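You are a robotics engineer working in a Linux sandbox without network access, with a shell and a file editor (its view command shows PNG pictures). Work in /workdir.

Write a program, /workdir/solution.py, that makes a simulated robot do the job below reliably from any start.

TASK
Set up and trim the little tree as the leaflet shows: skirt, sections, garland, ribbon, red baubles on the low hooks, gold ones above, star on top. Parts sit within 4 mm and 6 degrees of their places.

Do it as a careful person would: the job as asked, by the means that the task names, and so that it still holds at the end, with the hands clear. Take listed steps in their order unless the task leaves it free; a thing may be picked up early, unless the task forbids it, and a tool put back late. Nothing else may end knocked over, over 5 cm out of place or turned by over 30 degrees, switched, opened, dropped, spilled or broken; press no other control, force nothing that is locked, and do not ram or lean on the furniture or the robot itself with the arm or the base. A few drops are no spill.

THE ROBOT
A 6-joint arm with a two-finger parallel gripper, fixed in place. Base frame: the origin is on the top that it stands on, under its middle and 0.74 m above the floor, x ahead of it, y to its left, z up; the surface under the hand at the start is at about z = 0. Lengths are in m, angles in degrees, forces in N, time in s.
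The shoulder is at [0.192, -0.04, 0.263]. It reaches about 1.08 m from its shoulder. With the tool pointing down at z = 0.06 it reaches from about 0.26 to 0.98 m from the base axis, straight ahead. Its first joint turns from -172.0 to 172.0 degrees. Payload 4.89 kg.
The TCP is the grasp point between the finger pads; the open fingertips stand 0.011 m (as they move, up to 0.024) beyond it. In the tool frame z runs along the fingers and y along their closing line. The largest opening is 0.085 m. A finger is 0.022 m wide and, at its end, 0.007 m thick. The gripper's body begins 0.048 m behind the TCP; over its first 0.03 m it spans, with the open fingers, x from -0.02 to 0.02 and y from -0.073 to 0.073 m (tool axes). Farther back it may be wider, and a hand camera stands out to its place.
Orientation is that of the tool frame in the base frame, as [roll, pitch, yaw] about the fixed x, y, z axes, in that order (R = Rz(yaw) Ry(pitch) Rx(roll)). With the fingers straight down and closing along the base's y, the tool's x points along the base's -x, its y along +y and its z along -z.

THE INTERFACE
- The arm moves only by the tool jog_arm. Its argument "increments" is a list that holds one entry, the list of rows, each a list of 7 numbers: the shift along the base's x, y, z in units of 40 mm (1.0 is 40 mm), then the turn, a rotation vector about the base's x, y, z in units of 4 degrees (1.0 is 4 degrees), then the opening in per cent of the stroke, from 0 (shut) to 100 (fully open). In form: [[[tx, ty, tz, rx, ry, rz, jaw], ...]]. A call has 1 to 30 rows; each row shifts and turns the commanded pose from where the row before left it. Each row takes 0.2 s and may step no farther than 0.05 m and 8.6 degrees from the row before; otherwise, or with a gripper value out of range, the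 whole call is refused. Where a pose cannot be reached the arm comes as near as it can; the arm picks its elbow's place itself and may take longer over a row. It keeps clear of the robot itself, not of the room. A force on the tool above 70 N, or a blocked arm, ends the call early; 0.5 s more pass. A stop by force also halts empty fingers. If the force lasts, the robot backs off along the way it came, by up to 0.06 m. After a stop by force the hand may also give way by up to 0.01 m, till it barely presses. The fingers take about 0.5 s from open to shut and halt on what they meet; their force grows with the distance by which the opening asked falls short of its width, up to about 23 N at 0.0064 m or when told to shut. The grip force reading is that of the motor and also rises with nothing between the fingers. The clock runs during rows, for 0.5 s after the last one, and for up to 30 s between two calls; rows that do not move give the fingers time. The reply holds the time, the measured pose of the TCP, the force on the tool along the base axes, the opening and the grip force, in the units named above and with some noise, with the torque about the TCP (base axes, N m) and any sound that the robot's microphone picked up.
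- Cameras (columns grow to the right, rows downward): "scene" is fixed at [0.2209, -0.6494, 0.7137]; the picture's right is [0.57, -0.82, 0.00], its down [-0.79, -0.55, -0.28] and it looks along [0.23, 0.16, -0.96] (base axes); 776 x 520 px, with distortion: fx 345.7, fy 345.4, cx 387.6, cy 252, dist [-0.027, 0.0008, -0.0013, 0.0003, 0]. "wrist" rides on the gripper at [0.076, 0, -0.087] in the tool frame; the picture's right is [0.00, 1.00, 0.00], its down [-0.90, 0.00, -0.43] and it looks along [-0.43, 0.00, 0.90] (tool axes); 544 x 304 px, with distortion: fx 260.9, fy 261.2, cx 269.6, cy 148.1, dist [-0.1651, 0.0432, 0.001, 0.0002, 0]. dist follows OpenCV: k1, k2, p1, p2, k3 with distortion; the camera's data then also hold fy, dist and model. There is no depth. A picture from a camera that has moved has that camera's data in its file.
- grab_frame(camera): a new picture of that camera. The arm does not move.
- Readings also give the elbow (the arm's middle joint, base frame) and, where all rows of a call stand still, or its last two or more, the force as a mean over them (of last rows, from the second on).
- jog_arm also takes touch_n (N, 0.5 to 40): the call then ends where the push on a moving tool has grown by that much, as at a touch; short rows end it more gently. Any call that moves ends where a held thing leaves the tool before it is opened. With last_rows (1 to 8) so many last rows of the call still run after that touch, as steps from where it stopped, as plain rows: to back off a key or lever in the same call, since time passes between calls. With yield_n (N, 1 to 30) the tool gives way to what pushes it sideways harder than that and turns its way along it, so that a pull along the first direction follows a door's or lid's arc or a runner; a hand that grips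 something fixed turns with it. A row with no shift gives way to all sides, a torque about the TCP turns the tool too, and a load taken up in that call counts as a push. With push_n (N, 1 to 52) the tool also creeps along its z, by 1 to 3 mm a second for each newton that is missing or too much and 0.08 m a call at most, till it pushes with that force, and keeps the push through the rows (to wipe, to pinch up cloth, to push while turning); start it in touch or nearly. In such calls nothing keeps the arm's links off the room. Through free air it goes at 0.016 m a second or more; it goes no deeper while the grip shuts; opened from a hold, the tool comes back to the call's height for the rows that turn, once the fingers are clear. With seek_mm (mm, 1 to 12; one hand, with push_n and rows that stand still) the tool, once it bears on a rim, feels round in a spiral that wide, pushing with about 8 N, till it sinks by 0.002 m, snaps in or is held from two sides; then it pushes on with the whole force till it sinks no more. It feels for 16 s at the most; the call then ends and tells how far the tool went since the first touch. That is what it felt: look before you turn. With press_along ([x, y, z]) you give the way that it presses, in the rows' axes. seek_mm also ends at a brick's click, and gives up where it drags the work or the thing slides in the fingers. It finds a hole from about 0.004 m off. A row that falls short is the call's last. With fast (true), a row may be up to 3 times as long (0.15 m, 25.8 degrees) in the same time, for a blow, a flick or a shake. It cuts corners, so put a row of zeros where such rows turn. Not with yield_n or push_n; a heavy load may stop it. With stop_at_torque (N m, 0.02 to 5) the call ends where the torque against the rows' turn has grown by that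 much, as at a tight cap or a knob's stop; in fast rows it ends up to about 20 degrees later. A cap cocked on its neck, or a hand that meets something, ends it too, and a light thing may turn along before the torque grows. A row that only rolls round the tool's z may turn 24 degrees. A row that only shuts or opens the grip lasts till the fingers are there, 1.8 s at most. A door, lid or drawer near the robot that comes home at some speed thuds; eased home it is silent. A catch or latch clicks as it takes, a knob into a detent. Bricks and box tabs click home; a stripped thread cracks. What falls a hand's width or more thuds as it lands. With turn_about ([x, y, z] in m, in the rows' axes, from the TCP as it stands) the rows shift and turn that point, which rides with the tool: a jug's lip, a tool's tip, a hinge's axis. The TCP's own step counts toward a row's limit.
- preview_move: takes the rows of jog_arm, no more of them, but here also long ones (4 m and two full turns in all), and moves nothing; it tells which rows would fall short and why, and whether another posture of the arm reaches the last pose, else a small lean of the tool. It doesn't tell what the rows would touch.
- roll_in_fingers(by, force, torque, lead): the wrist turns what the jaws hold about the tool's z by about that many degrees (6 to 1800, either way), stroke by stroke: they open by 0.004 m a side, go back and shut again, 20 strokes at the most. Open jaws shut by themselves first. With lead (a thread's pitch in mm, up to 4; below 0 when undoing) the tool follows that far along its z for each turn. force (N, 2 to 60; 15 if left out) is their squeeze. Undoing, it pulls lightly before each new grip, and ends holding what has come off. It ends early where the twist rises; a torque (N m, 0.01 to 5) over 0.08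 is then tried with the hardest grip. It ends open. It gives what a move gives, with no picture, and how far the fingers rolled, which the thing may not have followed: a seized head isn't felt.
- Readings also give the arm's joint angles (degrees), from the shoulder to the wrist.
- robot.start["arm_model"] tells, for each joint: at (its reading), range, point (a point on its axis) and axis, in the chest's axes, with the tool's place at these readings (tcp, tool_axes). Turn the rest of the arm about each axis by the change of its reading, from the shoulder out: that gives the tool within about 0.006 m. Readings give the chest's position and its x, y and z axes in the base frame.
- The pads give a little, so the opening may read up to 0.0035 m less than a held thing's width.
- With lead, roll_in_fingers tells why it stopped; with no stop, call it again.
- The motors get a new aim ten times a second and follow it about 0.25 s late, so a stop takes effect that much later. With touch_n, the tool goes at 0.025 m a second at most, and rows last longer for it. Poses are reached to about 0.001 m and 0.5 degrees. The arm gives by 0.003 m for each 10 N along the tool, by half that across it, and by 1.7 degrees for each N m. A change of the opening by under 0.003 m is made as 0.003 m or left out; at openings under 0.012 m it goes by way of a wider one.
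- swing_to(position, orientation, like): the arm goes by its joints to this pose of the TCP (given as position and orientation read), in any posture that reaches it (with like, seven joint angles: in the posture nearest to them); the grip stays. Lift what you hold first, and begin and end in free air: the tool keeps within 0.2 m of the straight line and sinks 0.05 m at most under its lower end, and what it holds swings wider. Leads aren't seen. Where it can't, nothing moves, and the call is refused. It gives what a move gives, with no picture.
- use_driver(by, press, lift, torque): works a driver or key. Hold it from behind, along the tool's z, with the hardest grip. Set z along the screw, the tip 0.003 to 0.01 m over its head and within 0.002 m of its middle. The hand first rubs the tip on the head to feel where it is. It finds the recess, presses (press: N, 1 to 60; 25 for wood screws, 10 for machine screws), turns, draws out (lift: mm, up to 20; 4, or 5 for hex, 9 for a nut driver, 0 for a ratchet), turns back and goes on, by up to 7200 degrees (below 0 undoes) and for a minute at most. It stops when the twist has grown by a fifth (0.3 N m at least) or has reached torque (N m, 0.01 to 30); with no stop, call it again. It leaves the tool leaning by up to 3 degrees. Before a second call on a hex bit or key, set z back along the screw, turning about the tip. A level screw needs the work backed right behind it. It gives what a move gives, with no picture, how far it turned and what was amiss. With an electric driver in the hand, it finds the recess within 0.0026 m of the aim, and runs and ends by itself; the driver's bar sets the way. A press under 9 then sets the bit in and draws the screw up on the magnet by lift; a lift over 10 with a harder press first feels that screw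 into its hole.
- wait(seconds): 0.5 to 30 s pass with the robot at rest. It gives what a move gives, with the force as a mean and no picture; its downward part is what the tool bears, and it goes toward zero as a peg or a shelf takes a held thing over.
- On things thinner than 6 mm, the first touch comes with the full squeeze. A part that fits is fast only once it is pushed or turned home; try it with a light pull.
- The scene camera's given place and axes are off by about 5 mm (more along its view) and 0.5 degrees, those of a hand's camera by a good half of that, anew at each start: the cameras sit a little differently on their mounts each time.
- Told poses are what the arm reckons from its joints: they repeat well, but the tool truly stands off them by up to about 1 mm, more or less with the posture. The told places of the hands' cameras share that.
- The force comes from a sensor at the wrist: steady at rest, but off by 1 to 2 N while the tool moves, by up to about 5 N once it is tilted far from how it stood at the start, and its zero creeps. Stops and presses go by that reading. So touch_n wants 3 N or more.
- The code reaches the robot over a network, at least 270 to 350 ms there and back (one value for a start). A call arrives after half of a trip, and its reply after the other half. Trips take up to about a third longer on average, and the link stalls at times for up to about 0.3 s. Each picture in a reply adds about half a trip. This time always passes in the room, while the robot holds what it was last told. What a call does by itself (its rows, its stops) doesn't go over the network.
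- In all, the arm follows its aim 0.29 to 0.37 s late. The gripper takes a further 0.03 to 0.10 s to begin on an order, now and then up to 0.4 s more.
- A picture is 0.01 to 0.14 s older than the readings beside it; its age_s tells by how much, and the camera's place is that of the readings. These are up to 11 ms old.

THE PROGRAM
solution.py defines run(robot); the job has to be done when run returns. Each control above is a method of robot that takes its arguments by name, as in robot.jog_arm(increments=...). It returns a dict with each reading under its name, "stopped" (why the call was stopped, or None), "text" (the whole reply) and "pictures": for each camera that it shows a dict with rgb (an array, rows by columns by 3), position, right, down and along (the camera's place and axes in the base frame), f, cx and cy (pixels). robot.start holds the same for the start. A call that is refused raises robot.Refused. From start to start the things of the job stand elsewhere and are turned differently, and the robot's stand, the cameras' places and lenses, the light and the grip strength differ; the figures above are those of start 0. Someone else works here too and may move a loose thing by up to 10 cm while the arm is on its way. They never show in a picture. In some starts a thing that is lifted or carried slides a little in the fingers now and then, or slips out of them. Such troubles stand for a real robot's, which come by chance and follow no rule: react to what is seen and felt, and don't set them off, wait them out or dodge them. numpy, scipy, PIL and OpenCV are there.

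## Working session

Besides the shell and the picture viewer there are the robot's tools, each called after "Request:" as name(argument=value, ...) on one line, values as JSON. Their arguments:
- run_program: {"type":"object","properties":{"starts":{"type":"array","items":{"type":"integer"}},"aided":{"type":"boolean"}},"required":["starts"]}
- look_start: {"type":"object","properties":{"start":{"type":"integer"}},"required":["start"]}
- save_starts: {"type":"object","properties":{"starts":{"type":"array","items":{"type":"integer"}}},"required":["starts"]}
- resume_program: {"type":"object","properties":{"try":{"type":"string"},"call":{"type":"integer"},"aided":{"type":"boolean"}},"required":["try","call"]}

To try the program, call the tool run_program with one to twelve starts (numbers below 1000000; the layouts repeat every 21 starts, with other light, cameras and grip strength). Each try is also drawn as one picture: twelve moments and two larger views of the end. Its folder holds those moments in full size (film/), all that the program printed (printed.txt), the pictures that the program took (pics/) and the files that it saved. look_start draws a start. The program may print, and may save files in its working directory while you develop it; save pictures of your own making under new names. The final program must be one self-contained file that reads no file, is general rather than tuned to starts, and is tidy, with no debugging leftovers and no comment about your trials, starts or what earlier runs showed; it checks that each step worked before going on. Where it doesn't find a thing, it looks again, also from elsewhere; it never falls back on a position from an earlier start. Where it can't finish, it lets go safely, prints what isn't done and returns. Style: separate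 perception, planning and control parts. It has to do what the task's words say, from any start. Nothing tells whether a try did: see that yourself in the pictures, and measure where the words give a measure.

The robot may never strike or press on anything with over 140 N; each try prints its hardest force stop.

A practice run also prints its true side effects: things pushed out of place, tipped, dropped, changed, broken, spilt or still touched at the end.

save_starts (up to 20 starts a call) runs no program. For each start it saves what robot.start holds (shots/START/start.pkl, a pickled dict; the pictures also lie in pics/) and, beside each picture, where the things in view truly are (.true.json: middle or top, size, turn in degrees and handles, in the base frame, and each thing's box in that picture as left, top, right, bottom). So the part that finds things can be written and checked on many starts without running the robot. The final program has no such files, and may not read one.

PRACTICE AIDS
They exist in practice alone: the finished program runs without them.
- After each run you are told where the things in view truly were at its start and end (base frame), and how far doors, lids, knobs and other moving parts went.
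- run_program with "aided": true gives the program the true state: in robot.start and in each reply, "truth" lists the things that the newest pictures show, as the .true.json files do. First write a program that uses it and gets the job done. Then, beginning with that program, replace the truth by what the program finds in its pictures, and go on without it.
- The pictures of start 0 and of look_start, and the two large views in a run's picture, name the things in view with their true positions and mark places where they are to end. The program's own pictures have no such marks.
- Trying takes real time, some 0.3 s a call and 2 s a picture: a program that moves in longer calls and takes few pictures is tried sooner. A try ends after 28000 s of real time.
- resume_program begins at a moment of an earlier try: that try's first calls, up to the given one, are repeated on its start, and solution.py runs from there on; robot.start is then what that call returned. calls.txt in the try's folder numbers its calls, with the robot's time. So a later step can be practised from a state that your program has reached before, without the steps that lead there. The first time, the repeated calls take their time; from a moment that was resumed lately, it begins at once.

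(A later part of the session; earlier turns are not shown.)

```bash
cd /workdir; cat src/35_grips.py src/40_arm.py
```

```text
@dataclass(frozen=True, eq=False)
class Grip:
    hand: Frame        # in the frame of the part
    width: float
    opening: float     # before the grip
    release: float     # opening that lets it go
    cost: float
    sink: float = 0.0  # how far the loosened fingers have to slide down before they can open
    retreat: float = 0.06      # how far the hand then goes straight back

    @property
    def held(self):
        return self.hand.inverse()


def pinch(point, yaw, lean, width, depth=0.0, roll=0.0):
    """The hand with its fingertips this deep past a point."""
    hand = Frame(np.array(point, float), turn(roll * heading(yaw)) @ hand_turns(yaw, lean, 0.0))
    return hand.backed(fingertip(width) - depth)


def dip(lean):
    """How far the corner of a leaning fingertip lies below its middle."""
    return 0.011 * abs(np.sin(np.radians(lean)))


def trunk_grips(kind):
    lowest, width, leans = {"skirt": (0.029, 0.033, (0, 15, -15)), "large": (0.058, 0.019, (0, 15, 25, 35, -20)),
                            "middle": (0.0525, 0.019, (0, 15, 25, -20)), "small": (0.076, 0.010, (0, 20, -20))}[kind]
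    for lean, yaw in product(leans, np.arange(0.0, 360, 15)):
        yield Grip(pinch((lowest + dip(lean)) * UP, yaw, lean, width), width, width + 0.024, width + 0.018,
                   0.006 * abs(lean) + 0.1 * (lean < 0))


def ring_grips(kind):
    """By the wall, with the pads flat on it."""
    for lean, yaw, side in product((0, -15, 15, -25, 25, -35, 35, -45, 45), np.arange(0.0, 360, 15), (1, -1)):
        if kind == "garland":
            point = 0.064 * heading(yaw) + (0.002 + dip(lean)) * UP
            yield Grip(pinch(point, yaw + 90 * side, lean, 0.011), 0.011, 0.03, 0.021, 0.03 * abs(lean))
        else:
            up_wall = UP * np.cos(np.radians(RIBBON_SLOPE)) - heading(yaw) * np.sin(np.radians(RIBBON_SLOPE))
            point = 0.0508 * heading(yaw) + (0.0095 + dip(lean)) * up_wall - 0.00015 * lean * heading(yaw + 90 * side)
            yield Grip(pinch(point, yaw + 90 * side, lean, 0.004, roll=-side * RIBBON_SLOPE), 0.004, 0.015, 0.013, 0.006 * abs(lean))


def ball_grip(centre, yaw, lean, roll, cost):
    """By a bauble's ball, near the lower corner of the pads."""
    hand = pinch(centre, yaw, lean, 0.028, 0.004, roll)
    return Grip(hand.shifted(-0.004 * np.sign(lean) * hand.R[:, 0]), 0.028, 0.0345, 0.037, cost)


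def bauble_grips(kind):
    """With the loop between or beside the fingers. Those in which the camera sees the loop edge on cost most."""
    for lean, askew, side in product((26, 33, 41, 49, -26, -33, -41, -49, -57, -65), (0, -15, 15, -30, 30, -45, 45), (90, -90)):
        cost = 0.01 * abs(askew) + 0.004 * abs(abs(lean) - 35) + 0.3 * (lean < 0) + 0.4 * (-45 < lean < -30)
        yield ball_grip(BALL_RADIUS * UP, side + askew, lean, 0.0, cost)


def spare_grips(part):
    """Many more grips for one bauble, from above whichever way it lies, that leave its loop untouched."""
    leans = (0, 13, 20, 26, 33, 41, 49, 57, 65)
    grips = [ball_grip(part.middle, yaw, lean, roll, 0.6 + 0.03 * abs(roll))
             for lean, yaw, roll in product(np.unique([leans, np.negative(leans)]), np.arange(0, 360, 7.5), (0, 8, -8))]
    rooms = part_clearance(part, placed_spheres(hand_spheres(grips[0].width), *stacked([grip.hand for grip in grips])))
    return [replace(grip, hand=part.frame.inverse() @ grip.hand) for grip, room in zip(grips, rooms) if room > -0.001]


def star_grips(kind):
    """By the sleeve: with a finger on each face of the star, or else from the front, under its points."""
    for lean, askew, side in product((15, 30, 45, 55, 65, -15, -30, -45, -55, -65), (0, -12, 12, -20, 20), (0, 180)):
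        if abs(askew) < 15 or abs(lean) > 50:
            yield Grip(pinch((0.006 + dip(lean)) * UP, side + askew, lean, 0.018), 0.018, 0.03, 0.026,
                       0.004 * abs(lean - 20) + 0.03 * abs(askew))
    for lean, side in product((-68, 68, -80, 80), (90, -90)):
        yield Grip(pinch(0.0118 * UP, side, lean, 0.018, 0.003), 0.018, 0.026, 0.028, 1.5, sink=0.007, retreat=0.021)


@cache
def grips_for(kind):
    maker = ring_grips if kind in RINGS else bauble_grips if kind in BAUBLES else star_grips if kind == "star" else trunk_grips
    return list(maker(kind))


def hook_notch(section, k):
    """The notch of a section's hook, and the level direction in which the hook points."""
    return section.frame(section.shape.hook * heading(90 * k) + HOOK_NOTCH_Z * UP), heading(section.frame.yaw + 90 * k)


def hung_frame(section, k):
    """A bauble on a hook, with its y pointing inwards."""
    notch, out = hook_notch(section, k)
    return upright(notch - (LOOP_Z + 0.0085) * UP, bearing(out) + 90)


def threading_shifts(out):
    """Where a bauble passes, from its place on a hook that points out: its loop goes over the tip, inwards, and down."""
    return [along * out + up * UP for along, up in ((0.032, 0.0188), (0.016, 0.0188), (0, 0.0095), (0, 0.0015))]


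def hanging_entries(section, k):
    """Ways of a bauble on to a hook, one for each way round."""
    hung = hung_frame(section, k)
    return [[hung.shifted(shift) @ turned(spin(side)) for shift in threading_shifts(-hung.R[:, 1])] for side in (0, 180)]


def stacking_entries(kind, tree):
    """Ways of a part down the tree's axis, one for each turn that it may have there."""
    shape = KINDS[kind]
    above, rest = (0.075, 0.005 + 0.002 * (kind == "ribbon")) if kind in RINGS else (shape.sleeve + (0.035 if kind == "skirt" else 0.012), 0.0)
    yaws = np.arange(0, 360, 90 if shape.period >= 90 else 15)
    return [[tree @ upright((shape.seat + z) * UP, yaw) for z in (above, (above + rest) / 2, rest)] for yaw in yaws]


def resting_entries(pockets, places):
    """Ways of a bauble down into these pockets, upright, and on to these places of the table, lying."""
    lying = Frame(BALL_RADIUS * UP, turn([104, 0, 0])) @ Frame(-BALL_RADIUS * UP)
    frames = [upright(pocket, yaw) for pocket in pockets for yaw in range(0, 360, 30)]
    frames += [upright(place, yaw) @ lying @ turned(spin(side)) for place in places for yaw in range(0, 360, 90) for side in (0, 180)]
    return [[frame.raised(0.03), frame.raised(0.002)] for frame in frames]


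def pushing_ways(point, direction, run_up, obstacles):
    """Clear ways on which the side of the shut fingers comes down and then pushes along a direction up to a point."""
    for roll, side in product((0, 20, -20, 35, -35, 50, -50), (1, -1)):
        hand = hand_pose(point - 0.011 * direction, bearing(side * direction), 0.0, roll).backed(fingertip(0.0))
        start = hand.shifted(-run_up * direction)
        way = [start.backed(APPROACH), start.backed(APPROACH / 2), start, hand]
        if clearances(way[:-1], 0.0, obstacles).min() > 0.001:
            yield way


def risk(room):
    """What a clearance costs: nothing when it is ample, without limit when things overlap."""
    return np.where(room < -0.003, np.inf, 2 * np.exp(-np.maximum(room, -0.003) / 0.004) + np.exp(-np.abs(room) / 0.02))


def leaving_poses(part, hand):
    """The way on which the hand takes a part from where it rests."""
    if part.hook is not None:
        return [hand.shifted(shift) for shift in threading_shifts(-heading(part.frame.yaw + 90))[-2::-1]]
    if part.kind in BAUBLES:
        return [hand.raised(0.009), hand.raised(0.009).backed(0.025)]
    return [hand.raised(0.008), hand.raised(0.03 if part.kind == "star" else 0.02)]


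def placing_poses(entry, grip):
    """The hand's way in with a part, and its way out again."""
    hands = [frame @ grip.hand for frame in entry]
    return hands + [hands[-1].backed(grip.retreat * k / 3) for k in (1, 2, 3)]


def rooms(groups, gap, obstacles, spots=(), loads=None):
    """The least clearance in each of several equally long groups of hand poses.

    Column 0 is that from the obstacles; one more column follows for each of the parts in spots.
    """
    poses = [pose for group in groups for pose in group]
    columns = [clearances(poses, gap, obstacles)]
    if spots:
        hand = placed_spheres(hand_spheres(gap), *stacked(poses))
        columns += [part_clearance(spot, hand) for spot in spots]
    least = np.stack(columns, 1).reshape(len(groups), -1, len(columns)).min(1)
    if loads is not None:
        least = np.minimum(least, np.stack([obstacles.clearance(loads)] + [part_clearance(s, loads) for s in spots], 1))
    return least


def taking_rooms(part, grips, obstacles, spots=()):
    hands = [part.frame @ grip.hand for grip in grips]
    groups = [[hand.backed(APPROACH), hand.backed(APPROACH / 2), hand] + leaving_poses(part, hand) for hand in hands]
    loads = placed_spheres(part_spheres(part.kind), *stacked([g[-1] @ grip.held for g, grip in zip(groups, grips)]))
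    return rooms(groups, grips[0].opening, obstacles, spots, loads)


def placing_costs(entries, grip, obstacles):
    return risk(rooms([placing_poses(entry, grip) for entry in entries], grip.release, obstacles)[:, 0])


def rank_entries(entries, grip, obstacles, hand):
    """Those entries that are clear, the roomiest and the nearest to the hand first."""
    costs = placing_costs(entries, grip, obstacles) + [0.1 * effort(hand, entry[0] @ grip.hand) for entry in entries]
    return [entries[k] for k in np.argsort(costs) if np.isfinite(costs[k])]


def eased_entries(entries, grip, planned, obstacles):
    """Clear entries for a bauble that sits aslant in the hand. Where room is short, it goes on its hook aslant."""
    slant = Rotation.from_matrix(planned.hand.R @ grip.held.R).as_rotvec(degrees=True)
    top, ranked = upright((LOOP_Z + LOOP_RADIUS) * UP), []
    for share, entry in product((0.0, 0.3, 0.6, 1.0), entries):
        entry = [frame @ top @ turned(turn(share * slant)) @ top.inverse() for frame in entry]
        ranked.append((placing_costs([entry], grip, obstacles)[0] + 0.1 * share * np.linalg.norm(slant), entry))
    return [entry for cost, entry in sorted(ranked, key=lambda item: item[0]) if np.isfinite(cost)]


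def rank_grips(part, grips, entries, obstacles, count):
    """The best grips for a part, each after its cost: the hand is clear both where it takes it and where it sets it."""
    costs = risk(taking_rooms(part, grips, obstacles)[:, 0]) + [grip.cost for grip in grips] if grips else []
    ranked = []
    for k in np.argsort(costs):
        if np.isinf(costs[k]) or (len(ranked) >= count and costs[k] > ranked[count - 1][0]):
            break
        cost = costs[k] + placing_costs(entries, grips[k], obstacles).min()
        if np.isfinite(cost):
            ranked = sorted(ranked + [(cost, grips[k])], key=lambda item: item[0])
    return ranked[:count]


EASY_COST, SHIFTING_COST = 3.3, 7.0        # of a grip with room to spare, and of setting a bauble down elsewhere first


def hanging_grips(part, entries, obstacles):
    """The grips with which a bauble is better hung at once than set down elsewhere first."""
    ranked = rank_grips(part, grips_for(part.kind), entries, obstacles, 10)
    if not ranked or ranked[0][0] > EASY_COST:
        ranked += rank_grips(part, spare_grips(part), entries, obstacles, 10)
    return [grip for cost, grip in ranked if cost < SHIFTING_COST]


def handier_entries(part, rests, entries, obstacles):
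    """Those resting entries after which a bauble is easiest to take for one of the hanging entries."""
    grips = grips_for(part.kind)
    later = np.array([grip.cost + placing_costs(entries, grip, obstacles).min() for grip in grips])
    costs = np.array([np.min(later + risk(taking_rooms(replace(part, frame=rest[-1]), grips, obstacles)[:, 0])) for rest in rests])
    return [rest for rest, cost in zip(rests, costs) if np.isfinite(cost) and cost < costs.min() + 1.0]


def plan_hanging(baubles, section, hooks, obstacles):
    """The choices of bauble and hook to go on with, each after the cost of hanging them all.

    The obstacles leave these baubles out.
    """
    grips = grips_for(baubles[0].kind)
    entries = [hanging_entries(section, k) for k in hooks]
    spots = baubles + [Part("", baubles[0].kind, pair[0][-1]) for pair in entries]
    taking = [taking_rooms(bauble, grips, obstacles, spots) for bauble in baubles]
    hanging = [rooms([placing_poses(pair[int(grip.hand.R[1, 2] < 0)], grip) for grip in grips],
                     grips[0].release, obstacles, spots) for pair in entries]
    own = np.array([grip.cost for grip in grips])

    @cache
    def options(left, free):
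        found = []
        for b, h in product(left, free):
            present = [0] + [1 + k for k in left - {b}] + [1 + len(baubles) + k for k in range(len(hooks)) if k not in free]
            cost = np.min(own + risk(taking[b][:, present].min(1)) + risk(hanging[h][:, present].min(1)))
            later = options(left - {b}, free - {h})
            found.append((1.001 * min(cost, SHIFTING_COST if np.isfinite(risk(hanging[h][:, present].min(1)).min()) else 50.0) + (later[0][0] if later else 0), b, h))
        return sorted(found)

    return [(cost, baubles[b], hooks[h]) for cost, b, h in options(frozenset(range(len(baubles))), frozenset(range(len(hooks))))]


def trimming_cost(tree, trinkets, tray, leaflet):
    """How hard it will be to hang all baubles on the tree if it stands and is turned like this."""
    built = {kind: Part(kind, kind, tree.raised(KINDS[kind].seat)) for kind in ("skirt",) + SECTIONS + RINGS}
    total = 0.0
    for kind, waiting in (("red", ("gold", "star")), ("gold", ("star",))):
        others = list(built.values()) + [part for part in trinkets if part.kind in waiting]
        if kind == "gold":
            others += [Part("", "red", hung_frame(built["large"], k)) for k in range(4)]
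        baubles = [part for part in trinkets if part.kind == kind]
        total += plan_hanging(baubles, built[TIER[kind]], range(4), Obstacles(others, tray, leaflet))[0][0]
    return total

# ======================================================================================
# Control
# ======================================================================================

class Failure(Exception):
    """A step did not work as planned."""


class Arm:
    """Turns ways and grips into the robot's calls and keeps its newest readings."""

    def __init__(self, robot):
        self.robot = robot
        self.reading = robot.start
        self.opening = min(self.gap, STROKE)
        self.aim = self.pose

    @property
    def pose(self):
        R = Rotation.from_euler("xyz", self.reading["orientation"], degrees=True).as_matrix()
        return Frame(np.array(self.reading["position"], float), R)

    @property
    def gap(self):
        return float(self.reading["finger_gap"])

    @property
    def force(self):
        return np.array(self.reading["wrist_force"], float)

    def rows(self, poses):
        rows = []
        for last, pose in zip([self.aim] + poses, poses):
            spin_by = Rotation.from_matrix(pose.R @ last.R.T).as_rotvec(degrees=True)
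            rows.append([float(v) for v in (*((pose.p - last.p) / 0.04), *(spin_by / 4), 100 * self.opening / STROKE)])
        return rows

    def can_follow(self, way, then=()):
        """Whether the robot itself finds a way, and the poses that follow it, to be in its reach."""
        poses = [way[k] for k in np.unique(np.linspace(0, len(way) - 1, 30 - len(then)).round().astype(int))]
        try:
            return "fall short" not in self.robot.preview_move(increments=[self.rows(poses + list(then))])["text"]
        except self.robot.Refused:
            return False

    def jog(self, poses, **options):
        """One row for each pose. Tells whether all rows ran."""
        rows = self.rows(poses)
        for first in range(0, len(rows), 30):
            self.reading = self.robot.jog_arm(increments=[rows[first:first + 30]], **options)
            if self.reading["stopped"]:
                self.aim = self.pose
                return False
        self.aim = poses[-1]
        return True

    def follow(self, way, step=0.04, angle=7.5):
        """Runs along a way, starting and stopping smoothly."""
        poses = [self.aim] + list(way)
        turns = Rotation.from_matrix([f.R for f in poses])
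        points = np.array([f.p for f in poses])
        cost = np.maximum(np.linalg.norm(np.diff(points, axis=0), axis=1) / step,
                          np.degrees((turns[1:] * turns[:-1].inv()).magnitude()) / angle) + 1e-6
        marks = np.concatenate([[0], np.cumsum(cost)])
        n = int(np.ceil(marks[-1] + 2))
        pace = np.minimum(np.minimum(np.arange(1, n + 1), np.arange(n, 0, -1)) / 3, 1)
        at = np.minimum(np.cumsum(pace) / pace.sum(), 1) * marks[-1]
        rows = [Frame(np.array([np.interp(s, marks, points[:, k]) for k in range(3)]), R)
                for s, R in zip(at, Slerp(marks, turns)(at).as_matrix())]
        return self.jog(rows + rows[-1:])

    def reckon(self):
        """In free air the measured pose is the commanded one: this takes out what has crept in."""
        self.aim = self.pose

    def move(self, pose, step=0.02):
        return self.follow([pose], step, 5.0)

    def feel(self, pose, force, step=0.0015):
        """Creeps straight to a pose. Tells whether it met something on the way."""
        way = straight(self.aim, pose, step)
        return not self.jog(way, touch_n=force)

    def grip(self, opening):
        self.opening = float(np.clip(opening, 0, STROKE))
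        self.jog([self.aim])

    def rest(self):
        """The force on the tool at rest."""
        self.reading = self.robot.wait(seconds=0.5)
        return self.force

    def picture(self):
        return self.robot.grab_frame(camera="wrist")["pictures"]["wrist"]
```

```bash
cd /workdir; cat src/28_scene.py src/24_find.py; cat dev/drop.py dev/x.py dev/sum.sh dev/pl.py; cat /tmp/d.py
```

```text
LEAST_SHARE = {"stand": 0.45, "skirt": 0.4, "large": 0.15, "middle": 0.15, "small": 0.16, "garland": 0.35,
               "ribbon": 0.2, "tray": 0.25, "red": 0.25, "gold": 0.25, "star": 0.1,
               "ball": 0.5, "loop": 0.25, "fallen star": 0.3}
EVERYWHERE = np.append(WORK_LOW + WORK_HIGH, 0) / 2, np.linalg.norm(WORK_HIGH - WORK_LOW) / 2      # centre and radius


def convincing(fix, what):
    return fix is not None and fix.hits > 4 and fix.share > LEAST_SHARE[what]


def calibrate(sightings):
    """Fits the camera's seat on its mount to round parts, each given with views from several sides.

    Moves the parts to where they were measured, and returns the least share of any view of the first one.
    """
    pairs = [(view, k, part) for k, (part, views) in enumerate(sightings) for view in views]

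    def frames(x):
        shifts = x[6:].reshape(-1, 2) @ np.eye(2, 3)
        return [part.frame.shifted(shift) for (part, _), shift in zip(sightings, shifts)]

    doubt = np.append(doubts(3, 3, 3, 0.5, 0.5, 0.5), [0.004] * 2 * len(sightings))
    x, counts = adjust([(view, outline_of(part.kind)) for view, _, part in pairs],
                       lambda x: [(view.told @ nudge(x[:6])).inverse() @ frames(x)[k] for view, k, _ in pairs], doubt, 6)
    pairs[0][0].camera.mount = nudge(x[:6])
    for (part, _), frame in zip(sightings, frames(x)):
        part.frame = frame
    return min(hits / max(sought, 1) for hits, sought in counts[:len(sightings[0][1])])


class Scene:
    """Where the things of the job are, as far as the pictures have shown."""

    def __init__(self):
        self.parts = {kind: Part(kind + " section" * (kind in SECTIONS), kind)
                      for kind in ("skirt", "stand") + SECTIONS + RINGS}
        for k, pocket in enumerate(POCKETS):
            kind = BAUBLES[k // 4]
            self.parts[f"{kind} {k % 4 + 1}"] = Part(f"{kind} bauble {k % 4 + 1}", kind, seat=Frame(pocket))
        self.parts["star"] = Part("star", "star", seat=Frame(TRAY_STAR))
        self.tray = self.leaflet = None
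        self.places = []       # where parts have stood, and so there is table top

    def of_kind(self, *kinds):
        return [part for part in self.parts.values() if part.kind in kinds]

    def others(self, part):
        return [other for other in self.parts.values() if other is not part and other.frame is not None]

    @property
    def in_pockets(self):
        return [part for part in self.of_kind(*BAUBLES) if part.seat is not None]

    def accept(self, part, fix, what=None):
        """Takes a fix for the place of a part if it is convincing, and tells whether it was."""
        if convincing(fix, what or part.kind):
            part.frame, part.astray = fix.frame, False
            return True
        return False

    def spot_level(self, part, views, centre, radius):
        """Seeks a round part that stands on the table. Tells whether it was found."""
        points = table_grid(centre * [1, 1, 0], radius, 0.006)
        for other in self.others(part):
            if other.frame.p[2] < 0.05 and not other.fitted:
                points = points[np.linalg.norm((points - other.frame.p)[:, :2], axis=1) > 0.8 * other.shape.radius]
        unmoved = part.frame and close_in(views, part.kind, part.frame, False)
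        return self.accept(part, best_of(filter(None, [unmoved, find_level(views, part.kind, points)])))

    def spot_kit(self, views):
        """Seeks the loose parts, which stand on the table, and the tray. Tells whether all of them are known now."""
        for part in self.parts.values():
            if not part.fitted and part.kind not in TRINKETS:
                self.spot_level(part, views, *(EVERYWHERE if part.frame is None else (part.frame.p, 0.03)))
        self.spot_tray(views, *EVERYWHERE)
        return all(part.frame is not None for part in self.parts.values())

    def spot_fallen(self, part, views, centre, radius, closely=False):
        """Seeks a part that may lie in any way, also on other things. Tells whether it was found.

        Which way a bauble's loop points is made out only in views taken closely.
        """
        points = table_grid(centre * [1, 1, 0], radius, 0.004 if part.kind in TRINKETS else 0.006)
        relief = Relief(self.others(part), self.tray)
        views = [view.without(other for other in self.others(part) if other.kind in BAUBLES) for view in views]
        if part.kind in BAUBLES:
            if not self.accept(part, find_ball(views, part.kind, points, relief), "ball"):
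                return False
            part.astray = True
            return not closely or np.linalg.norm(part.middle - centre) > 0.02 or self.accept(part, find_loop(views, part.middle), "loop")
        if part.kind == "star":
            return self.accept(part, find_star(views, points, relief), "fallen star")
        level = find_level(views, part.kind, points)
        fixes = [find_propped(views, part.kind, points, relief)] if radius < 0.3 else []
        if level:
            fixes += [replace(level, hits=1.2 * level.hits), close_in(views, part.kind, level.frame, True)]
        if level and part.kind == "ribbon":
            fixes.append(close_in(views, part.kind, level.frame @ RIBBON_INVERTED, False))
        return self.accept(part, best_of(filter(None, fixes)))

    def spot_tray(self, views, centre, radius):
        """Seeks the tray, which tells where the parts in it are. Tells whether it was found."""
        outline = tray_outline(self.in_pockets)
        fix = self.tray and measure(views, outline, self.tray, doubts(3, 3, 0, 0, 0, 2))
        if not convincing(fix, "tray"):
            fix = find_tray(views, outline, centre * [1, 1, 0], radius)
        if convincing(fix, "tray"):
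            self.tray = fix.frame
            for part in self.parts.values():
                if part.seat is not None:
                    part.frame = self.tray @ part.seat
        return convincing(fix, "tray")

    def spot_tree(self, view, slack):
        """Seeks the tree by its widest part. If it has been moved by more than slack, notes it and tells so."""
        tree = [part for part in self.parts.values() if part.fitted]
        widest = max(tree, key=lambda part: part.shape.radius)
        fix = best_of(filter(None, [close_in([view], widest.kind, widest.frame, False),
                                    find_level([view], widest.kind, table_grid(widest.frame.p, 0.13, 0.006))]))
        shift = (fix.frame.p - self.parts["stand"].frame.p) * [1, 1, 0]
        if not convincing(fix, widest.kind) or np.linalg.norm(shift) < slack:
            return False
        for part in tree:
            part.frame = part.frame.shifted(shift)
        return True

    def refine(self, part, views):
        """Measures a resting part where it is taken to be. Tells whether it is there."""
        pivot, turning = Frame(part.middle, part.frame.R), 2 * bool(part.shape.period)
        if part.kind in BAUBLES:
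            doubt = doubts(1, 1, 0.7, 3, 3, 4)
        elif part.seat is not None:
            doubt = doubts(0.7, 0.7, 0, 0, 0, 2)
        elif part.frame.on_table:
            doubt = doubts(2, 2, 0, 0, 0, turning)
        else:
            doubt = doubts(1.5, 1.5, 1.5, 2, 2, turning)
        return self.accept(part, measure(views, outline_of(part.kind), part.frame, doubt, pivot))

    def confirm(self, part, *views):
        """Measures a part that should be in its place on the tree. Tells whether it is there."""
        if part.kind in BAUBLES:
            return self.accept(part, measure_hanging(*views, part.kind, part.frame))
        if part.shape.hook:
            return self.accept(part, measure_section(views, part.kind, part.frame))
        doubt = doubts(4, 4, 1, 2, 2, 0) if part.kind in RINGS else doubts(1.5, 1.5, 1, 0, 0, 3 * bool(part.shape.period))
        return self.accept(part, measure(views, outline_of(part.kind), part.frame, doubt))


@dataclass(frozen=True)
class Fix:
    """Where a thing was measured, and how well."""
    frame: Frame
    hits: float            # points of its outline found in their places
    sought: float          # points in view

    @property
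    def share(self):
        return self.hits / max(self.sought, 1)


def best_of(fixes):
    return max(fixes, key=lambda fix: fix.hits / (fix.sought + 20), default=None)


def doubts(x, y, z, about_x, about_y, about_z):
    """How far a placement may be off: shifts in millimetres and turns in degrees."""
    return np.maximum([x / 1000, y / 1000, z / 1000, about_x, about_y, about_z], 1e-6)


def likeness(views, outline, p, R, slack):
    """For many placements, how like the outline the pictures are there (1 at most)."""
    total, seen = np.zeros(len(p)), np.zeros(len(p))
    for view in views:
        pixels = view.pixels(view.eye.inverse()(p))
        near = np.flatnonzero(np.all(np.abs(pixels / view.rgb.shape[1::-1] - 0.5) < 0.75, 1))
        for chunk in np.array_split(near, 1 + len(near) // 2000):
            score, count = view.scores(outline, p[chunk], R[chunk], slack)
            total[chunk] += score
            seen[chunk] += count
    return total / (seen + 0.25 * len(outline.points))


def measure(views, outline, guess, doubt, pivot=None, draws=400):
    """Fits an outline near a guess that may be off by doubt, along and about the axes of the pivot."""
    pivot = pivot or guess
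    local = pivot.inverse() @ guess
    trials = np.random.default_rng(0).normal(size=(draws, 6))
    turns = turn(trials[:, 3:] * doubt[3:])
    merit = likeness(views, outline, pivot(trials[:, :3] * doubt[:3] + turns @ local.p), pivot.R @ turns @ local.R, 0.001)
    merit -= 0.004 * np.sum(trials ** 2, 1)
    fixes = []
    for start in [np.zeros(6), *trials[np.argsort(-merit)[:3]] * doubt]:
        x, counts = adjust([(view, outline) for view in views],
                           lambda x: [view.eye.inverse() @ pivot @ nudge(x) @ local for view in views], doubt, 4, start)
        hits, sought = counts.sum(0)
        fixes.append((hits - 0.5 * np.sum((x / doubt) ** 2), Fix(pivot @ nudge(x) @ local, hits, sought)))
    return max(fixes, key=lambda item: item[0])[1]


def table_grid(centre, radius, step):
    """Points at the height of the centre."""
    axis = np.arange(-radius, radius + step / 2, step)
    offsets = np.stack(np.meshgrid(axis, axis, 0.0), -1).reshape(-1, 3)
    points = centre + offsets[np.linalg.norm(offsets, axis=1) <= radius]
    return points[np.all((points[:, :2] > WORK_LOW) & (points[:, :2] < WORK_HIGH), 1)]


def placements(points, frames):
    """Each of the frames set at each of the points."""
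    p, R = stacked(frames)
    return (points[None] + p[:, None]).reshape(-1, 3), np.repeat(R, len(points), 0)


def peaks(views, outline, p, R, slack, count):
    """Those of many placements, apart from each other, at which the pictures are most like an outline."""
    merit, found = likeness(views, outline, p, R, slack), []
    while len(found) < count and merit.max(initial=0) > 0.15:
        k = merit.argmax()
        found.append(Frame(p[k], R[k]))
        merit[(np.linalg.norm(p - p[k], axis=1) < 4 * slack) & (np.sum(R * R[k], (1, 2)) > 2.5)] = 0
    return found


def best_turn(views, outline, frame, angles, radius):
    """The turn about its own axis, and the shift across it, at which a thing looks most like the pictures."""
    p, R = placements(table_grid(np.zeros(3), radius, 0.0025), [turned(spin(angle)) for angle in angles])
    return (peaks(views, outline, frame(p), frame.R @ R, 0.001, 1) + [frame])[0]


def find_tray(views, outline, centre, radius):
    fixes, poses = [], [turned(spin(yaw)) for yaw in range(0, 180, 10)]
    for frame in peaks(views, bulk_of("tray"), *placements(table_grid(centre, radius, 0.012), poses), 0.012, 3):
        frame = measure(views, bulk_of("tray"), frame, doubts(4, 4, 0, 0, 0, 5), draws=100).frame
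        fixes.append(measure(views, outline, best_turn(views, outline, frame, (0, 180), 0.005), doubts(2, 2, 0, 0, 0, 2), draws=100))
    return best_of(fixes)


def close_in(views, kind, frame, loose):
    """Measures a round part that has been roughly found. If loose, its height and tilt are in doubt too."""
    outline, period = outline_of(kind), KINDS[kind].period
    frame = measure(views, bulk_of(kind), frame, doubts(4, 4, 5 * loose, 5 * loose, 5 * loose, 0), draws=100 + 300 * loose).frame
    if period:
        frame = best_turn(views, outline, frame, np.arange(0, period, 1.5), 0.0125)
    return measure(views, outline, frame, doubts(2, 2, 3 * loose, 3 * loose, 3 * loose, 2 * bool(period)), draws=100 + 300 * loose)


def find_level(views, kind, points):
    """The best match for a round part that stands level on one of these points."""
    frames = peaks(views, bulk_of(kind), *placements(points, [turned(np.eye(3))]), 0.006, 4)
    return best_of([close_in(views, kind, frame, False) for frame in frames])


def find_propped(views, kind, points, relief):
    """The best match for a round part that lies on other things, tilted so that its middle is as low as it can be."""
    body, middle = part_spheres(kind), KINDS[kind].middle * UP
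    tilts = turn([np.zeros(3)] + [tilt * heading(way) for tilt in (4, 9, 15, 22, 29, 36) for way in range(0, 360, 20)])
    heights = []
    for R in tilts:
        offsets = (body[:, :3] - middle) @ R.T
        heights.append((relief(points[:, None] + offsets) + body[:, 3] - offsets[:, 2]).max(1))
    R = tilts[np.argmin(heights, 0)]
    p = points + np.min(heights, 0)[:, None] * UP - R @ middle
    return best_of([close_in(views, kind, frame, True) for frame in peaks(views, bulk_of(kind), p, R, 0.007, 4)])


def coloured_points(views, cue, points, lowest, relief):
    """Those points above the given ones, from lowest to just over the relief, that show a colour wherever they are in view."""
    points = (points + np.arange(lowest, 0.26, 0.007)[:, None, None] * UP).reshape(-1, 3)
    points = points[points[:, 2] < relief(points) + lowest + 0.012]
    values = np.array([view.sample(cue, view.pixels(view.eye.inverse()(points))) for view in views])
    return points[np.any(values > 0.08, 0) & (np.sum(values < 0.03, 0) <= np.sum(values > 0.08, 0))]


def find_star(views, points, relief):
    """The best match for the star, lying or standing."""
    outline, centre = outline_of("star"), STAR_CENTRE * UP
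    frames, fixes = [], []
    for rest, turns, count in ((STAR_LYING, 360, 8), (upright(np.zeros(3)), 180, 3)):
        poses = [turned(spin(yaw)) @ rest.shifted(-rest(centre)) for yaw in range(0, turns, 12)]
        spots = coloured_points(views, GOLD, points, rest(centre)[2], relief)
        frames += peaks(views, bulk_of("star"), *placements(spots, poses), 0.003, count)
    for frame in frames:
        for doubt in (doubts(3, 3, 3, 10, 10, 6), doubts(1, 1, 1.5, 4, 4, 2)):
            fix = measure(views, outline, frame, doubt, Frame(frame(centre)))
            frame = fix.frame
        fixes.append(fix)
    return best_of(fixes)


def find_ball(views, kind, points, relief):
    """The best match for a bauble's ball, whichever way its loop points."""
    outline = ball_outline(kind)
    points = coloured_points(views, outline.cue[0], points, BALL_RADIUS, relief)
    frames = peaks(views, bulk_of(kind), *placements(points, [Frame(-BALL_RADIUS * UP)]), 0.004, 5)
    return best_of([measure(views, outline, frame, doubts(3, 3, 4, 0, 0, 0), draws=150) for frame in frames])


def find_loop(views, centre):
    """How the bauble whose ball is at this point is turned."""
    axes = all_round(3000)
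    axes = axes[centre[2] + 0.04 * axes[:, 2] > -0.003]
    across = unit(np.cross(axes, UP))
    R = np.concatenate([np.stack([across, np.cross(axes, across), axes], -1) @ spin(angle) for angle in range(0, 180, 12)])
    frames = peaks(views, loop_outline(), centre - BALL_RADIUS * R[:, :, 2], R, 0.001, 6)
    return best_of([measure(views, loop_outline(), f, doubts(0.5, 0.5, 0.5, 3, 3, 8), Frame(centre, f.R)) for f in frames])


def support(views, outline, frame):
    """How well the pictures bear out an outline in a given place."""
    _, counts = adjust([(view, outline) for view in views], lambda _: [view.eye.inverse() @ frame for view in views], np.ones(0), 1.5)
    return Fix(frame, *counts.sum(0))


def measure_held(view, kind, held, wider=1.0):
    """Where a part sits in the hand, given where it sat. It can slide and turn only as the pads allow."""
    part, closing = view.hand @ held, view.hand.R[:, 1]
    across = unit(np.cross(closing, part.R[:, 2]))
    pivot = Frame(view.hand([0, 0, fingertip(view.gap) - 0.005]), np.column_stack([across, closing, np.cross(across, closing)]))
    if kind in BAUBLES:
        pivot, doubt = Frame(part(BALL_RADIUS * UP), pivot.R), doubts(1.4, 0.4, 1.4, 4, 4, 3)
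    else:
        doubt = doubts(1.5, 0.7, 1.5, 2, 5, 2) if kind in RINGS else doubts(1.5, 0.5, 1.5, 0.7, 3, 0.7 if kind == "star" else 3)
    fix = measure([view], outline_of(kind), part, doubt * [wider, 1, wider, 1, wider, 1], pivot, int(400 * wider ** 2))
    return replace(fix, frame=view.hand.inverse() @ fix.frame)


def measure_hanging(view, kind, hung):
    """How a bauble hangs on its hook. It can lean to either side of the wire and hardly any other way."""
    return measure([view], outline_of(kind), hung, doubts(3, 1.2, 1, 1, 3, 3), hung.raised(BALL_RADIUS))


def measure_lean(view, kind, hung):
    """How far a hanging bauble leans to the side, seen from outside the tree; 0 if its loop cannot be made out."""
    outline = ball_outline(kind) if kind == "red" else ball(BALL_RADIUS * UP, BALL_RADIUS, 40, LIGHT)
    frame = measure([view], outline, hung, doubts(3, 2, 2, 0, 0, 0)).frame
    fix = measure([view], loop_outline(), frame, doubts(0, 1.5, 1.5, 2, 5, 4), frame.raised(BALL_RADIUS))
    return float(np.degrees(np.arcsin((hung.inverse() @ fix.frame).R[0, 2]))) * (fix.share > 0.15)


def measure_section(views, kind, frame):
    """A section on the tree, where it is free to turn."""
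    outline = outline_of(kind)
    guess = best_turn(views, outline, frame, np.arange(-45, 45, 0.75), 0.0)
    return max((measure(views, outline, start, doubts(1.5, 1.5, 0.7, 0, 0, 1.5)) for start in (frame, guess)), key=lambda fix: fix.hits)
# ---- dev: injected drops ----
class DR: todo=None; rng=None
def _bring_drop(s,entries):
    if DR.rng is None:
        DR.rng=np.random.default_rng(int(abs(s.scene.parts['stand'].frame.p[0]*1e7))); DR.todo=DROPS(DR.rng); log('NOTE drops',DR.todo)
    k=s.carried.kind
    if k not in DR.todo or not entries or (k in BAUBLES and DR.rng.random()<0.4 and sum(p.fitted for p in s.scene.of_kind(k))<3): return
    DR.todo.remove(k); way=s.way_to(placing_poses(entries[0],s.grip)[0])
    if not way: return
    f=DR.rng.uniform(*SPAN); s.go(way[:1+int(f*(len(way)-1))]); log('NOTE drop',s.carried.name,'%.2f'%f,(s.arm.pose@s.grip.held).p,'tree',s.tree.p[:2])
    s.arm.grip(s.arm.gap+0.015); s.arm.rest(); s.arm.grip(0); s.check_hold()
_wrap(Worker,'bring',before=_bring_drop)

# ---- dev instrumentation ----
import pickle, sys, time, traceback
_log=open('log.txt','w')
def log(*a): _log.write(' '.join(map(str,a))+'\n'); _log.flush()
_print=print
def print(*a): log('PRINT',*a); _print(*a)
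np.set_printoptions(precision=4,suppress=True,linewidth=220)
ZC={'large':0.0465,'middle':0.0435,'small':0.0495,'garland':0.005,'red':0.028,'gold':0.028,'skirt':0.022,'ribbon':0.009,'star':0.039,'stand':0.047}
class D: n=0; job=None; truth=[]; seen={}; final={}
def _err(kind,frame):
    if kind=='fallen star': kind='star'
    if kind in ('ball','loop') and D.truth:
        c=frame(0.028*UP); t=min([t for t in D.truth if 'mini' in t['name']] or D.truth,key=lambda t:np.linalg.norm(t['centre']-c))
        return 'err %.0f %.0f %.0f tilt %.0f/%.0f'%(*(1000*(c-t['centre'])),frame.tilt,t['tilt'])
    if kind not in ZC or not D.truth: return ''
    c=frame(ZC[kind]*UP); T=sorted([t for t in D.truth if kind in t['name'].split()],key=lambda t:np.linalg.norm(t['centre']-c))
    if not T: return 'unseen'
    t=T[0]; return 'err %.0f %.0f %.0f y%.0f tilt %.0f/%.0f'%(*(1000*(c-t['centre'])),wrap(frame.yaw-t['yaw'],KINDS[kind].period or 1e-9),frame.tilt,t['tilt'])
def _picture(self):
    r=self.robot.grab_frame(camera='wrist'); d=dict(r['pictures']['wrist']); l=self.reading; j=D.job
    st=[f.name for f in traceback.extract_stack() if f.name not in ('_picture','look','look_at','look_from','look_round','<listcomp>','<genexpr>','<lambda>','wrapped')][-2:]
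    D.truth=r.get('truth') or []
    d.update(truth=D.truth,tcp=l['position'],ori=l['orientation'],gap=l['finger_gap'],held=(j.grip.held.p,j.grip.held.R) if j.carried else None,carried=j.carried and j.carried.name,
        mount=(j.camera.mount.p,j.camera.mount.R),white=j.camera.white,tray=j.scene.tray and (j.scene.tray.p,j.scene.tray.R),
        parts={n:(p.kind,p.frame and p.frame.p,p.frame and p.frame.R,p.fitted) for n,p in j.scene.parts.items()})
    D.n+=1; tag=f'p{D.n:03d}_{D.cur}_'+'_'.join(st); pickle.dump(d,open(tag+'.pkl','wb')); log('  #',tag,'t',l['t'],'hand',np.round(self.pose.p,3),np.round(hand_angles(self.pose)))
    for t in D.truth:
        if 'bauble' in t['name']: continue
        o=D.seen.get(t['name']); c=np.array([*t['centre'],t['yaw']]); D.seen[t['name']]=c
        if o is not None and (np.linalg.norm((o-c)[:3])>0.0025 or abs(wrap((o-c)[3]))>2.5) and D.cur not in t['name']: log('   !! MOVED',tag,t['name'],np.round((c-o)*[1e3,1e3,1e3,1]),t.get('tilt'))
    for t in D.truth:
        if 'bauble' in t['name'] and t['centre'][2]>0.045 and D.cur in ('star','final'): D.final[(t['name'],round(t['centre'][0],2),round(t['centre'][1],2))]=t['tilt']
    return r['pictures']['wrist']
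Arm.picture=_picture; D.cur='survey'
def _wrap(owner,name,after=None,before=None):
    f=owner[name] if isinstance(owner,dict) else getattr(owner,name)
    def wrapped(*a,**k):
        if before: before(*a,**k)
        r=f(*a,**k)
        if after: after(r,*a,**k)
        return r
    if isinstance(owner,dict): owner[name]=wrapped
    else: setattr(owner,name,wrapped)
G=globals()
def _conv(r,fix,kind):
    if fix is None: log('     fix',kind,'None'); return
    key=(id(fix),fix.hits)
    if D.__dict__.get('last')==key: return
    D.last=key; inhand=D.job.carried is not None and D.job.carried.kind==kind
    f=D.job.arm.pose@fix.frame if inhand else fix.frame
    ch=''
    if inhand: d=D.job.grip.hand@fix.frame; ch='change %s %s'%(np.round(1000*d.p,1),np.round(Rotation.from_matrix(d.R).as_rotvec(degrees=True),1))
    log('     fix',kind,'OK' if r else '!!NO','%.2f/%.0f'%(fix.share,fix.sought),np.round(f.p,4),'yaw %.1f tilt %.1f'%(f.yaw,f.tilt),_err(kind,f),ch)
_wrap(G,'convincing',_conv)
_wrap(G,'calibrate',lambda r,s:log('mount',D.job.camera.mount.p,Rotation.from_matrix(D.job.camera.mount.R).as_rotvec(degrees=True),'share %.2f'%r,_err('stand',s[0][0].frame)))
_wrap(G,'find_leaflet',lambda r,v:log('leaflet',r and (r.p,r.yaw)))
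_wrap(G,'measure_hanging',lambda r,v,k,h:log('     hung %.2f'%r.share,np.round(1000*(h.inverse()@r.frame)([0,0,0.014])-[0,0,14],1),'lat %.1f'%np.degrees((h.inverse()@r.frame).R[0,2]),_err(k,r.frame)))
def _cur(name): D.cur=name.split()[0]; log('==',name,'t',D.job.arm.reading['t'],'cpu %.0f'%time.process_time())
_wrap(Job,'fit',before=lambda s,k:_cur(k)); _wrap(Job,'stand_back',before=lambda s:_cur('final')); _wrap(Job,'shift',before=lambda s,p,e:log('NOTE shift',p.name))
_wrap(Job,'ring_offset',lambda r,s,p:log('   ring off',np.round(1000*r,1)))
_wrap(Worker,'push',before=lambda s,p,d,l:log('NOTE push',D.cur,'%.1f'%(1000*l)))
_wrap(Worker,'check_hold',before=lambda s:s.carried and s.arm.gap<EMPTY_GAP and log('NOTE slip at',s.arm.pose.p,'from',s.origin.p))
_wrap(Worker,'choose_grip',lambda r,s,p,*a:log('   grip',p.name,'None') if r is None else log('   grip',p.name,np.round(hand_angles(r[0].hand)),'world',np.round(hand_angles(p.frame@r[0].hand))))
def _jog(r,s,poses,**o):
    l=s.reading
    if not r or o: log('     jog',o,'t',l['t'],l['position'],'left',np.round(1000*(poses[-1].p-s.pose.p),1),'F',l['wrist_force'],'gap',l['finger_gap'],str(l['stopped'])[:70])
_wrap(Arm,'jog',_jog)
_wrap(Arm,'can_follow',lambda r,s,p,*a: r or log('     !! preview refused',np.round(p[-1].p,3)))
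_wrap(Job,'__init__',lambda r,s,robot:setattr(D,'job',s))
_run=run
def run(robot):
    try: _run(robot)
    except Exception: log(traceback.format_exc()); raise
    finally: log('FINAL bauble tilts',list(D.final.values())); log('END t',D.job.arm.reading['t'],'cpu %.0f'%time.process_time())
_wrap(G,'measure_lean',lambda r,v,k,h:log('NOTE lean' if abs(r)>3 else '     lean','%.1f'%r,_err(k,h)))
_wrap(Arm,'grip',lambda r,s,o: o==0 and log('     shut to',s.gap))
#!/bin/bash
# compact log summary
for d in "$@"; do echo "## $d"; grep -E "PRINT|NOTE|!!|Error|line [0-9]+|END|hanging|FINAL" $d/log.txt | sed -e 's/  */ /g' | cut -c1-150; done
exec(open('/workdir/dev/lib.py').read())
import sys,time
sys.path.insert(0,'/workdir/dev')
import sheet as _sh
RUNS=['011_start1','013_start0','013_start4','013_start13','013_start14']
def files(run,pat): return sorted(glob.glob(f'/workdir/runs/{run}/p*{pat}*.pkl'))
def mkview(f,cam):
    d=pickle.load(open(f,'rb'))
    hand=Frame(np.array(d['tcp']),Rotation.from_euler('xyz',d['ori'],degrees=True).as_matrix())
    v=View(d,hand,d['gap'],cam); v.name=f.split('/')[-1][:-4]; v.gap=d['gap']
    v.parts={n:Part(n,k,None if p is None else Frame(p,R),fitted=ft) for n,(k,p,R,ft) in d.get('parts',{}).items()}
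    v.held=None if d.get('held') is None else Frame(*d['held'])
    v.truth=d.get('truth') or []
    return v
def draw(v,items,scale=2,mask=False,gamma=0.8):
    im=(255*(v.data['rgb'][:,:,::-1]/255.)**gamma).astype(np.uint8)
    if mask: im[np.isnan(v.cues[0])]=im[np.isnan(v.cues[0])]//2+np.array([100,0,100],np.uint8)
    im=cv2.resize(im,None,fx=scale,fy=scale,interpolation=cv2.INTER_CUBIC)
    for o,f in items:
        g=v.eye.inverse()@f; _,px,_=v.contour(o,g.p,g.R)
        for u in px:
            if np.all(np.abs(u)<2000): cv2.circle(im,tuple(int(round(c*16)) for c in (u+0.5)*scale-0.5),14,(255,255,0),-1,cv2.LINE_AA,4)
    cv2.putText(im,v.name,(4,14),0,0.5,(255,0,255),1)
    return im
def show(ims,cols=3,out='/workdir/view/a.png'): _sh.sheet(ims,out,cols,1.0)
MOUNTS=pickle.load(open('/workdir/dev/mounts.pkl','rb'))
_cams={}
def camera(run):
    if run not in _cams:
        c=_cams[run]=Camera(nudge(MOUNTS[run][0])); mkview(files(run,'002')[0],c)
    return _cams[run]
def views(run,*pats): return [mkview(f,camera(run)) for p in pats for f in files(run,p)]
def rectify(v,frame,ex,ey,o,xr,yr,res=0.0004,gamma=0.7,grid=0.02,zf=None):
    xs=np.arange(xr[0],xr[1],res); ys=np.arange(yr[1],yr[0],-res)
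    X=np.asarray(o)+xs[None,:,None]*np.asarray(ex)+ys[:,None,None]*np.asarray(ey)
    if zf: X[...,2]=zf(np.hypot(X[...,0],X[...,1]))
    uv=v.pixels((v.eye.inverse()@frame)(X)).astype(np.float32)
    im=cv2.remap(v.data['rgb'][:,:,::-1].copy(),uv[...,0],uv[...,1],cv2.INTER_CUBIC)
    im=(255*(im/255.)**gamma).astype(np.uint8); ov=im.copy()
    for x in np.arange(np.ceil(xr[0]/grid)*grid,xr[1],grid):
        c=int(round((x-xr[0])/res)); cv2.line(ov,(c,0),(c,im.shape[0]),(255,255,0),1)
        for i in (im,ov): cv2.putText(i,f'{x*1000:.0f}',(c+2,12),0,0.35,(255,0,0),1)
    for y in np.arange(np.ceil(yr[0]/grid)*grid,yr[1],grid):
        r=int(round((yr[1]-y)/res)); cv2.line(ov,(0,r),(im.shape[1],r),(255,255,0),1)
        for i in (im,ov): cv2.putText(i,f'{y*1000:.0f}',(2,r-2),0,0.35,(0,0,255),1)
    return cv2.addWeighted(im,0.75,ov,0.25,0)
def load(f):
    d=pickle.load(open(f,'rb')); v=mkview(f,Camera(Frame(*d['mount']),d['white'])); v.carried=d['carried']; v.tray=d['tray'] and Frame(*d['tray']); v.run=f.split('/')[-2]; return v
def loads(runs,pat): return [load(f) for f in sorted(glob.glob(f'/workdir/runs/{runs}/p*{pat}.pkl'))]
ZC={'large':0.0465,'middle':0.0435,'small':0.0495,'garland':0.005,'red':0.028,'gold':0.028,'skirt':0.022,'ribbon':0.009,'star':0.039,'stand':0.047}
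def true_of(v,kind,near=None):
    T=[t for t in v.truth if kind in t['name'].split()]
    if near is not None: T.sort(key=lambda t:np.linalg.norm(t['centre']-near))
    if not T: return None,None
    return upright(np.array(T[0]['centre'])-ZC[kind]*UP,T[0]['yaw']),T[0]
SPAN=(0.05,0.7)
def DROPS(rng): return ['red','gold','star']
```

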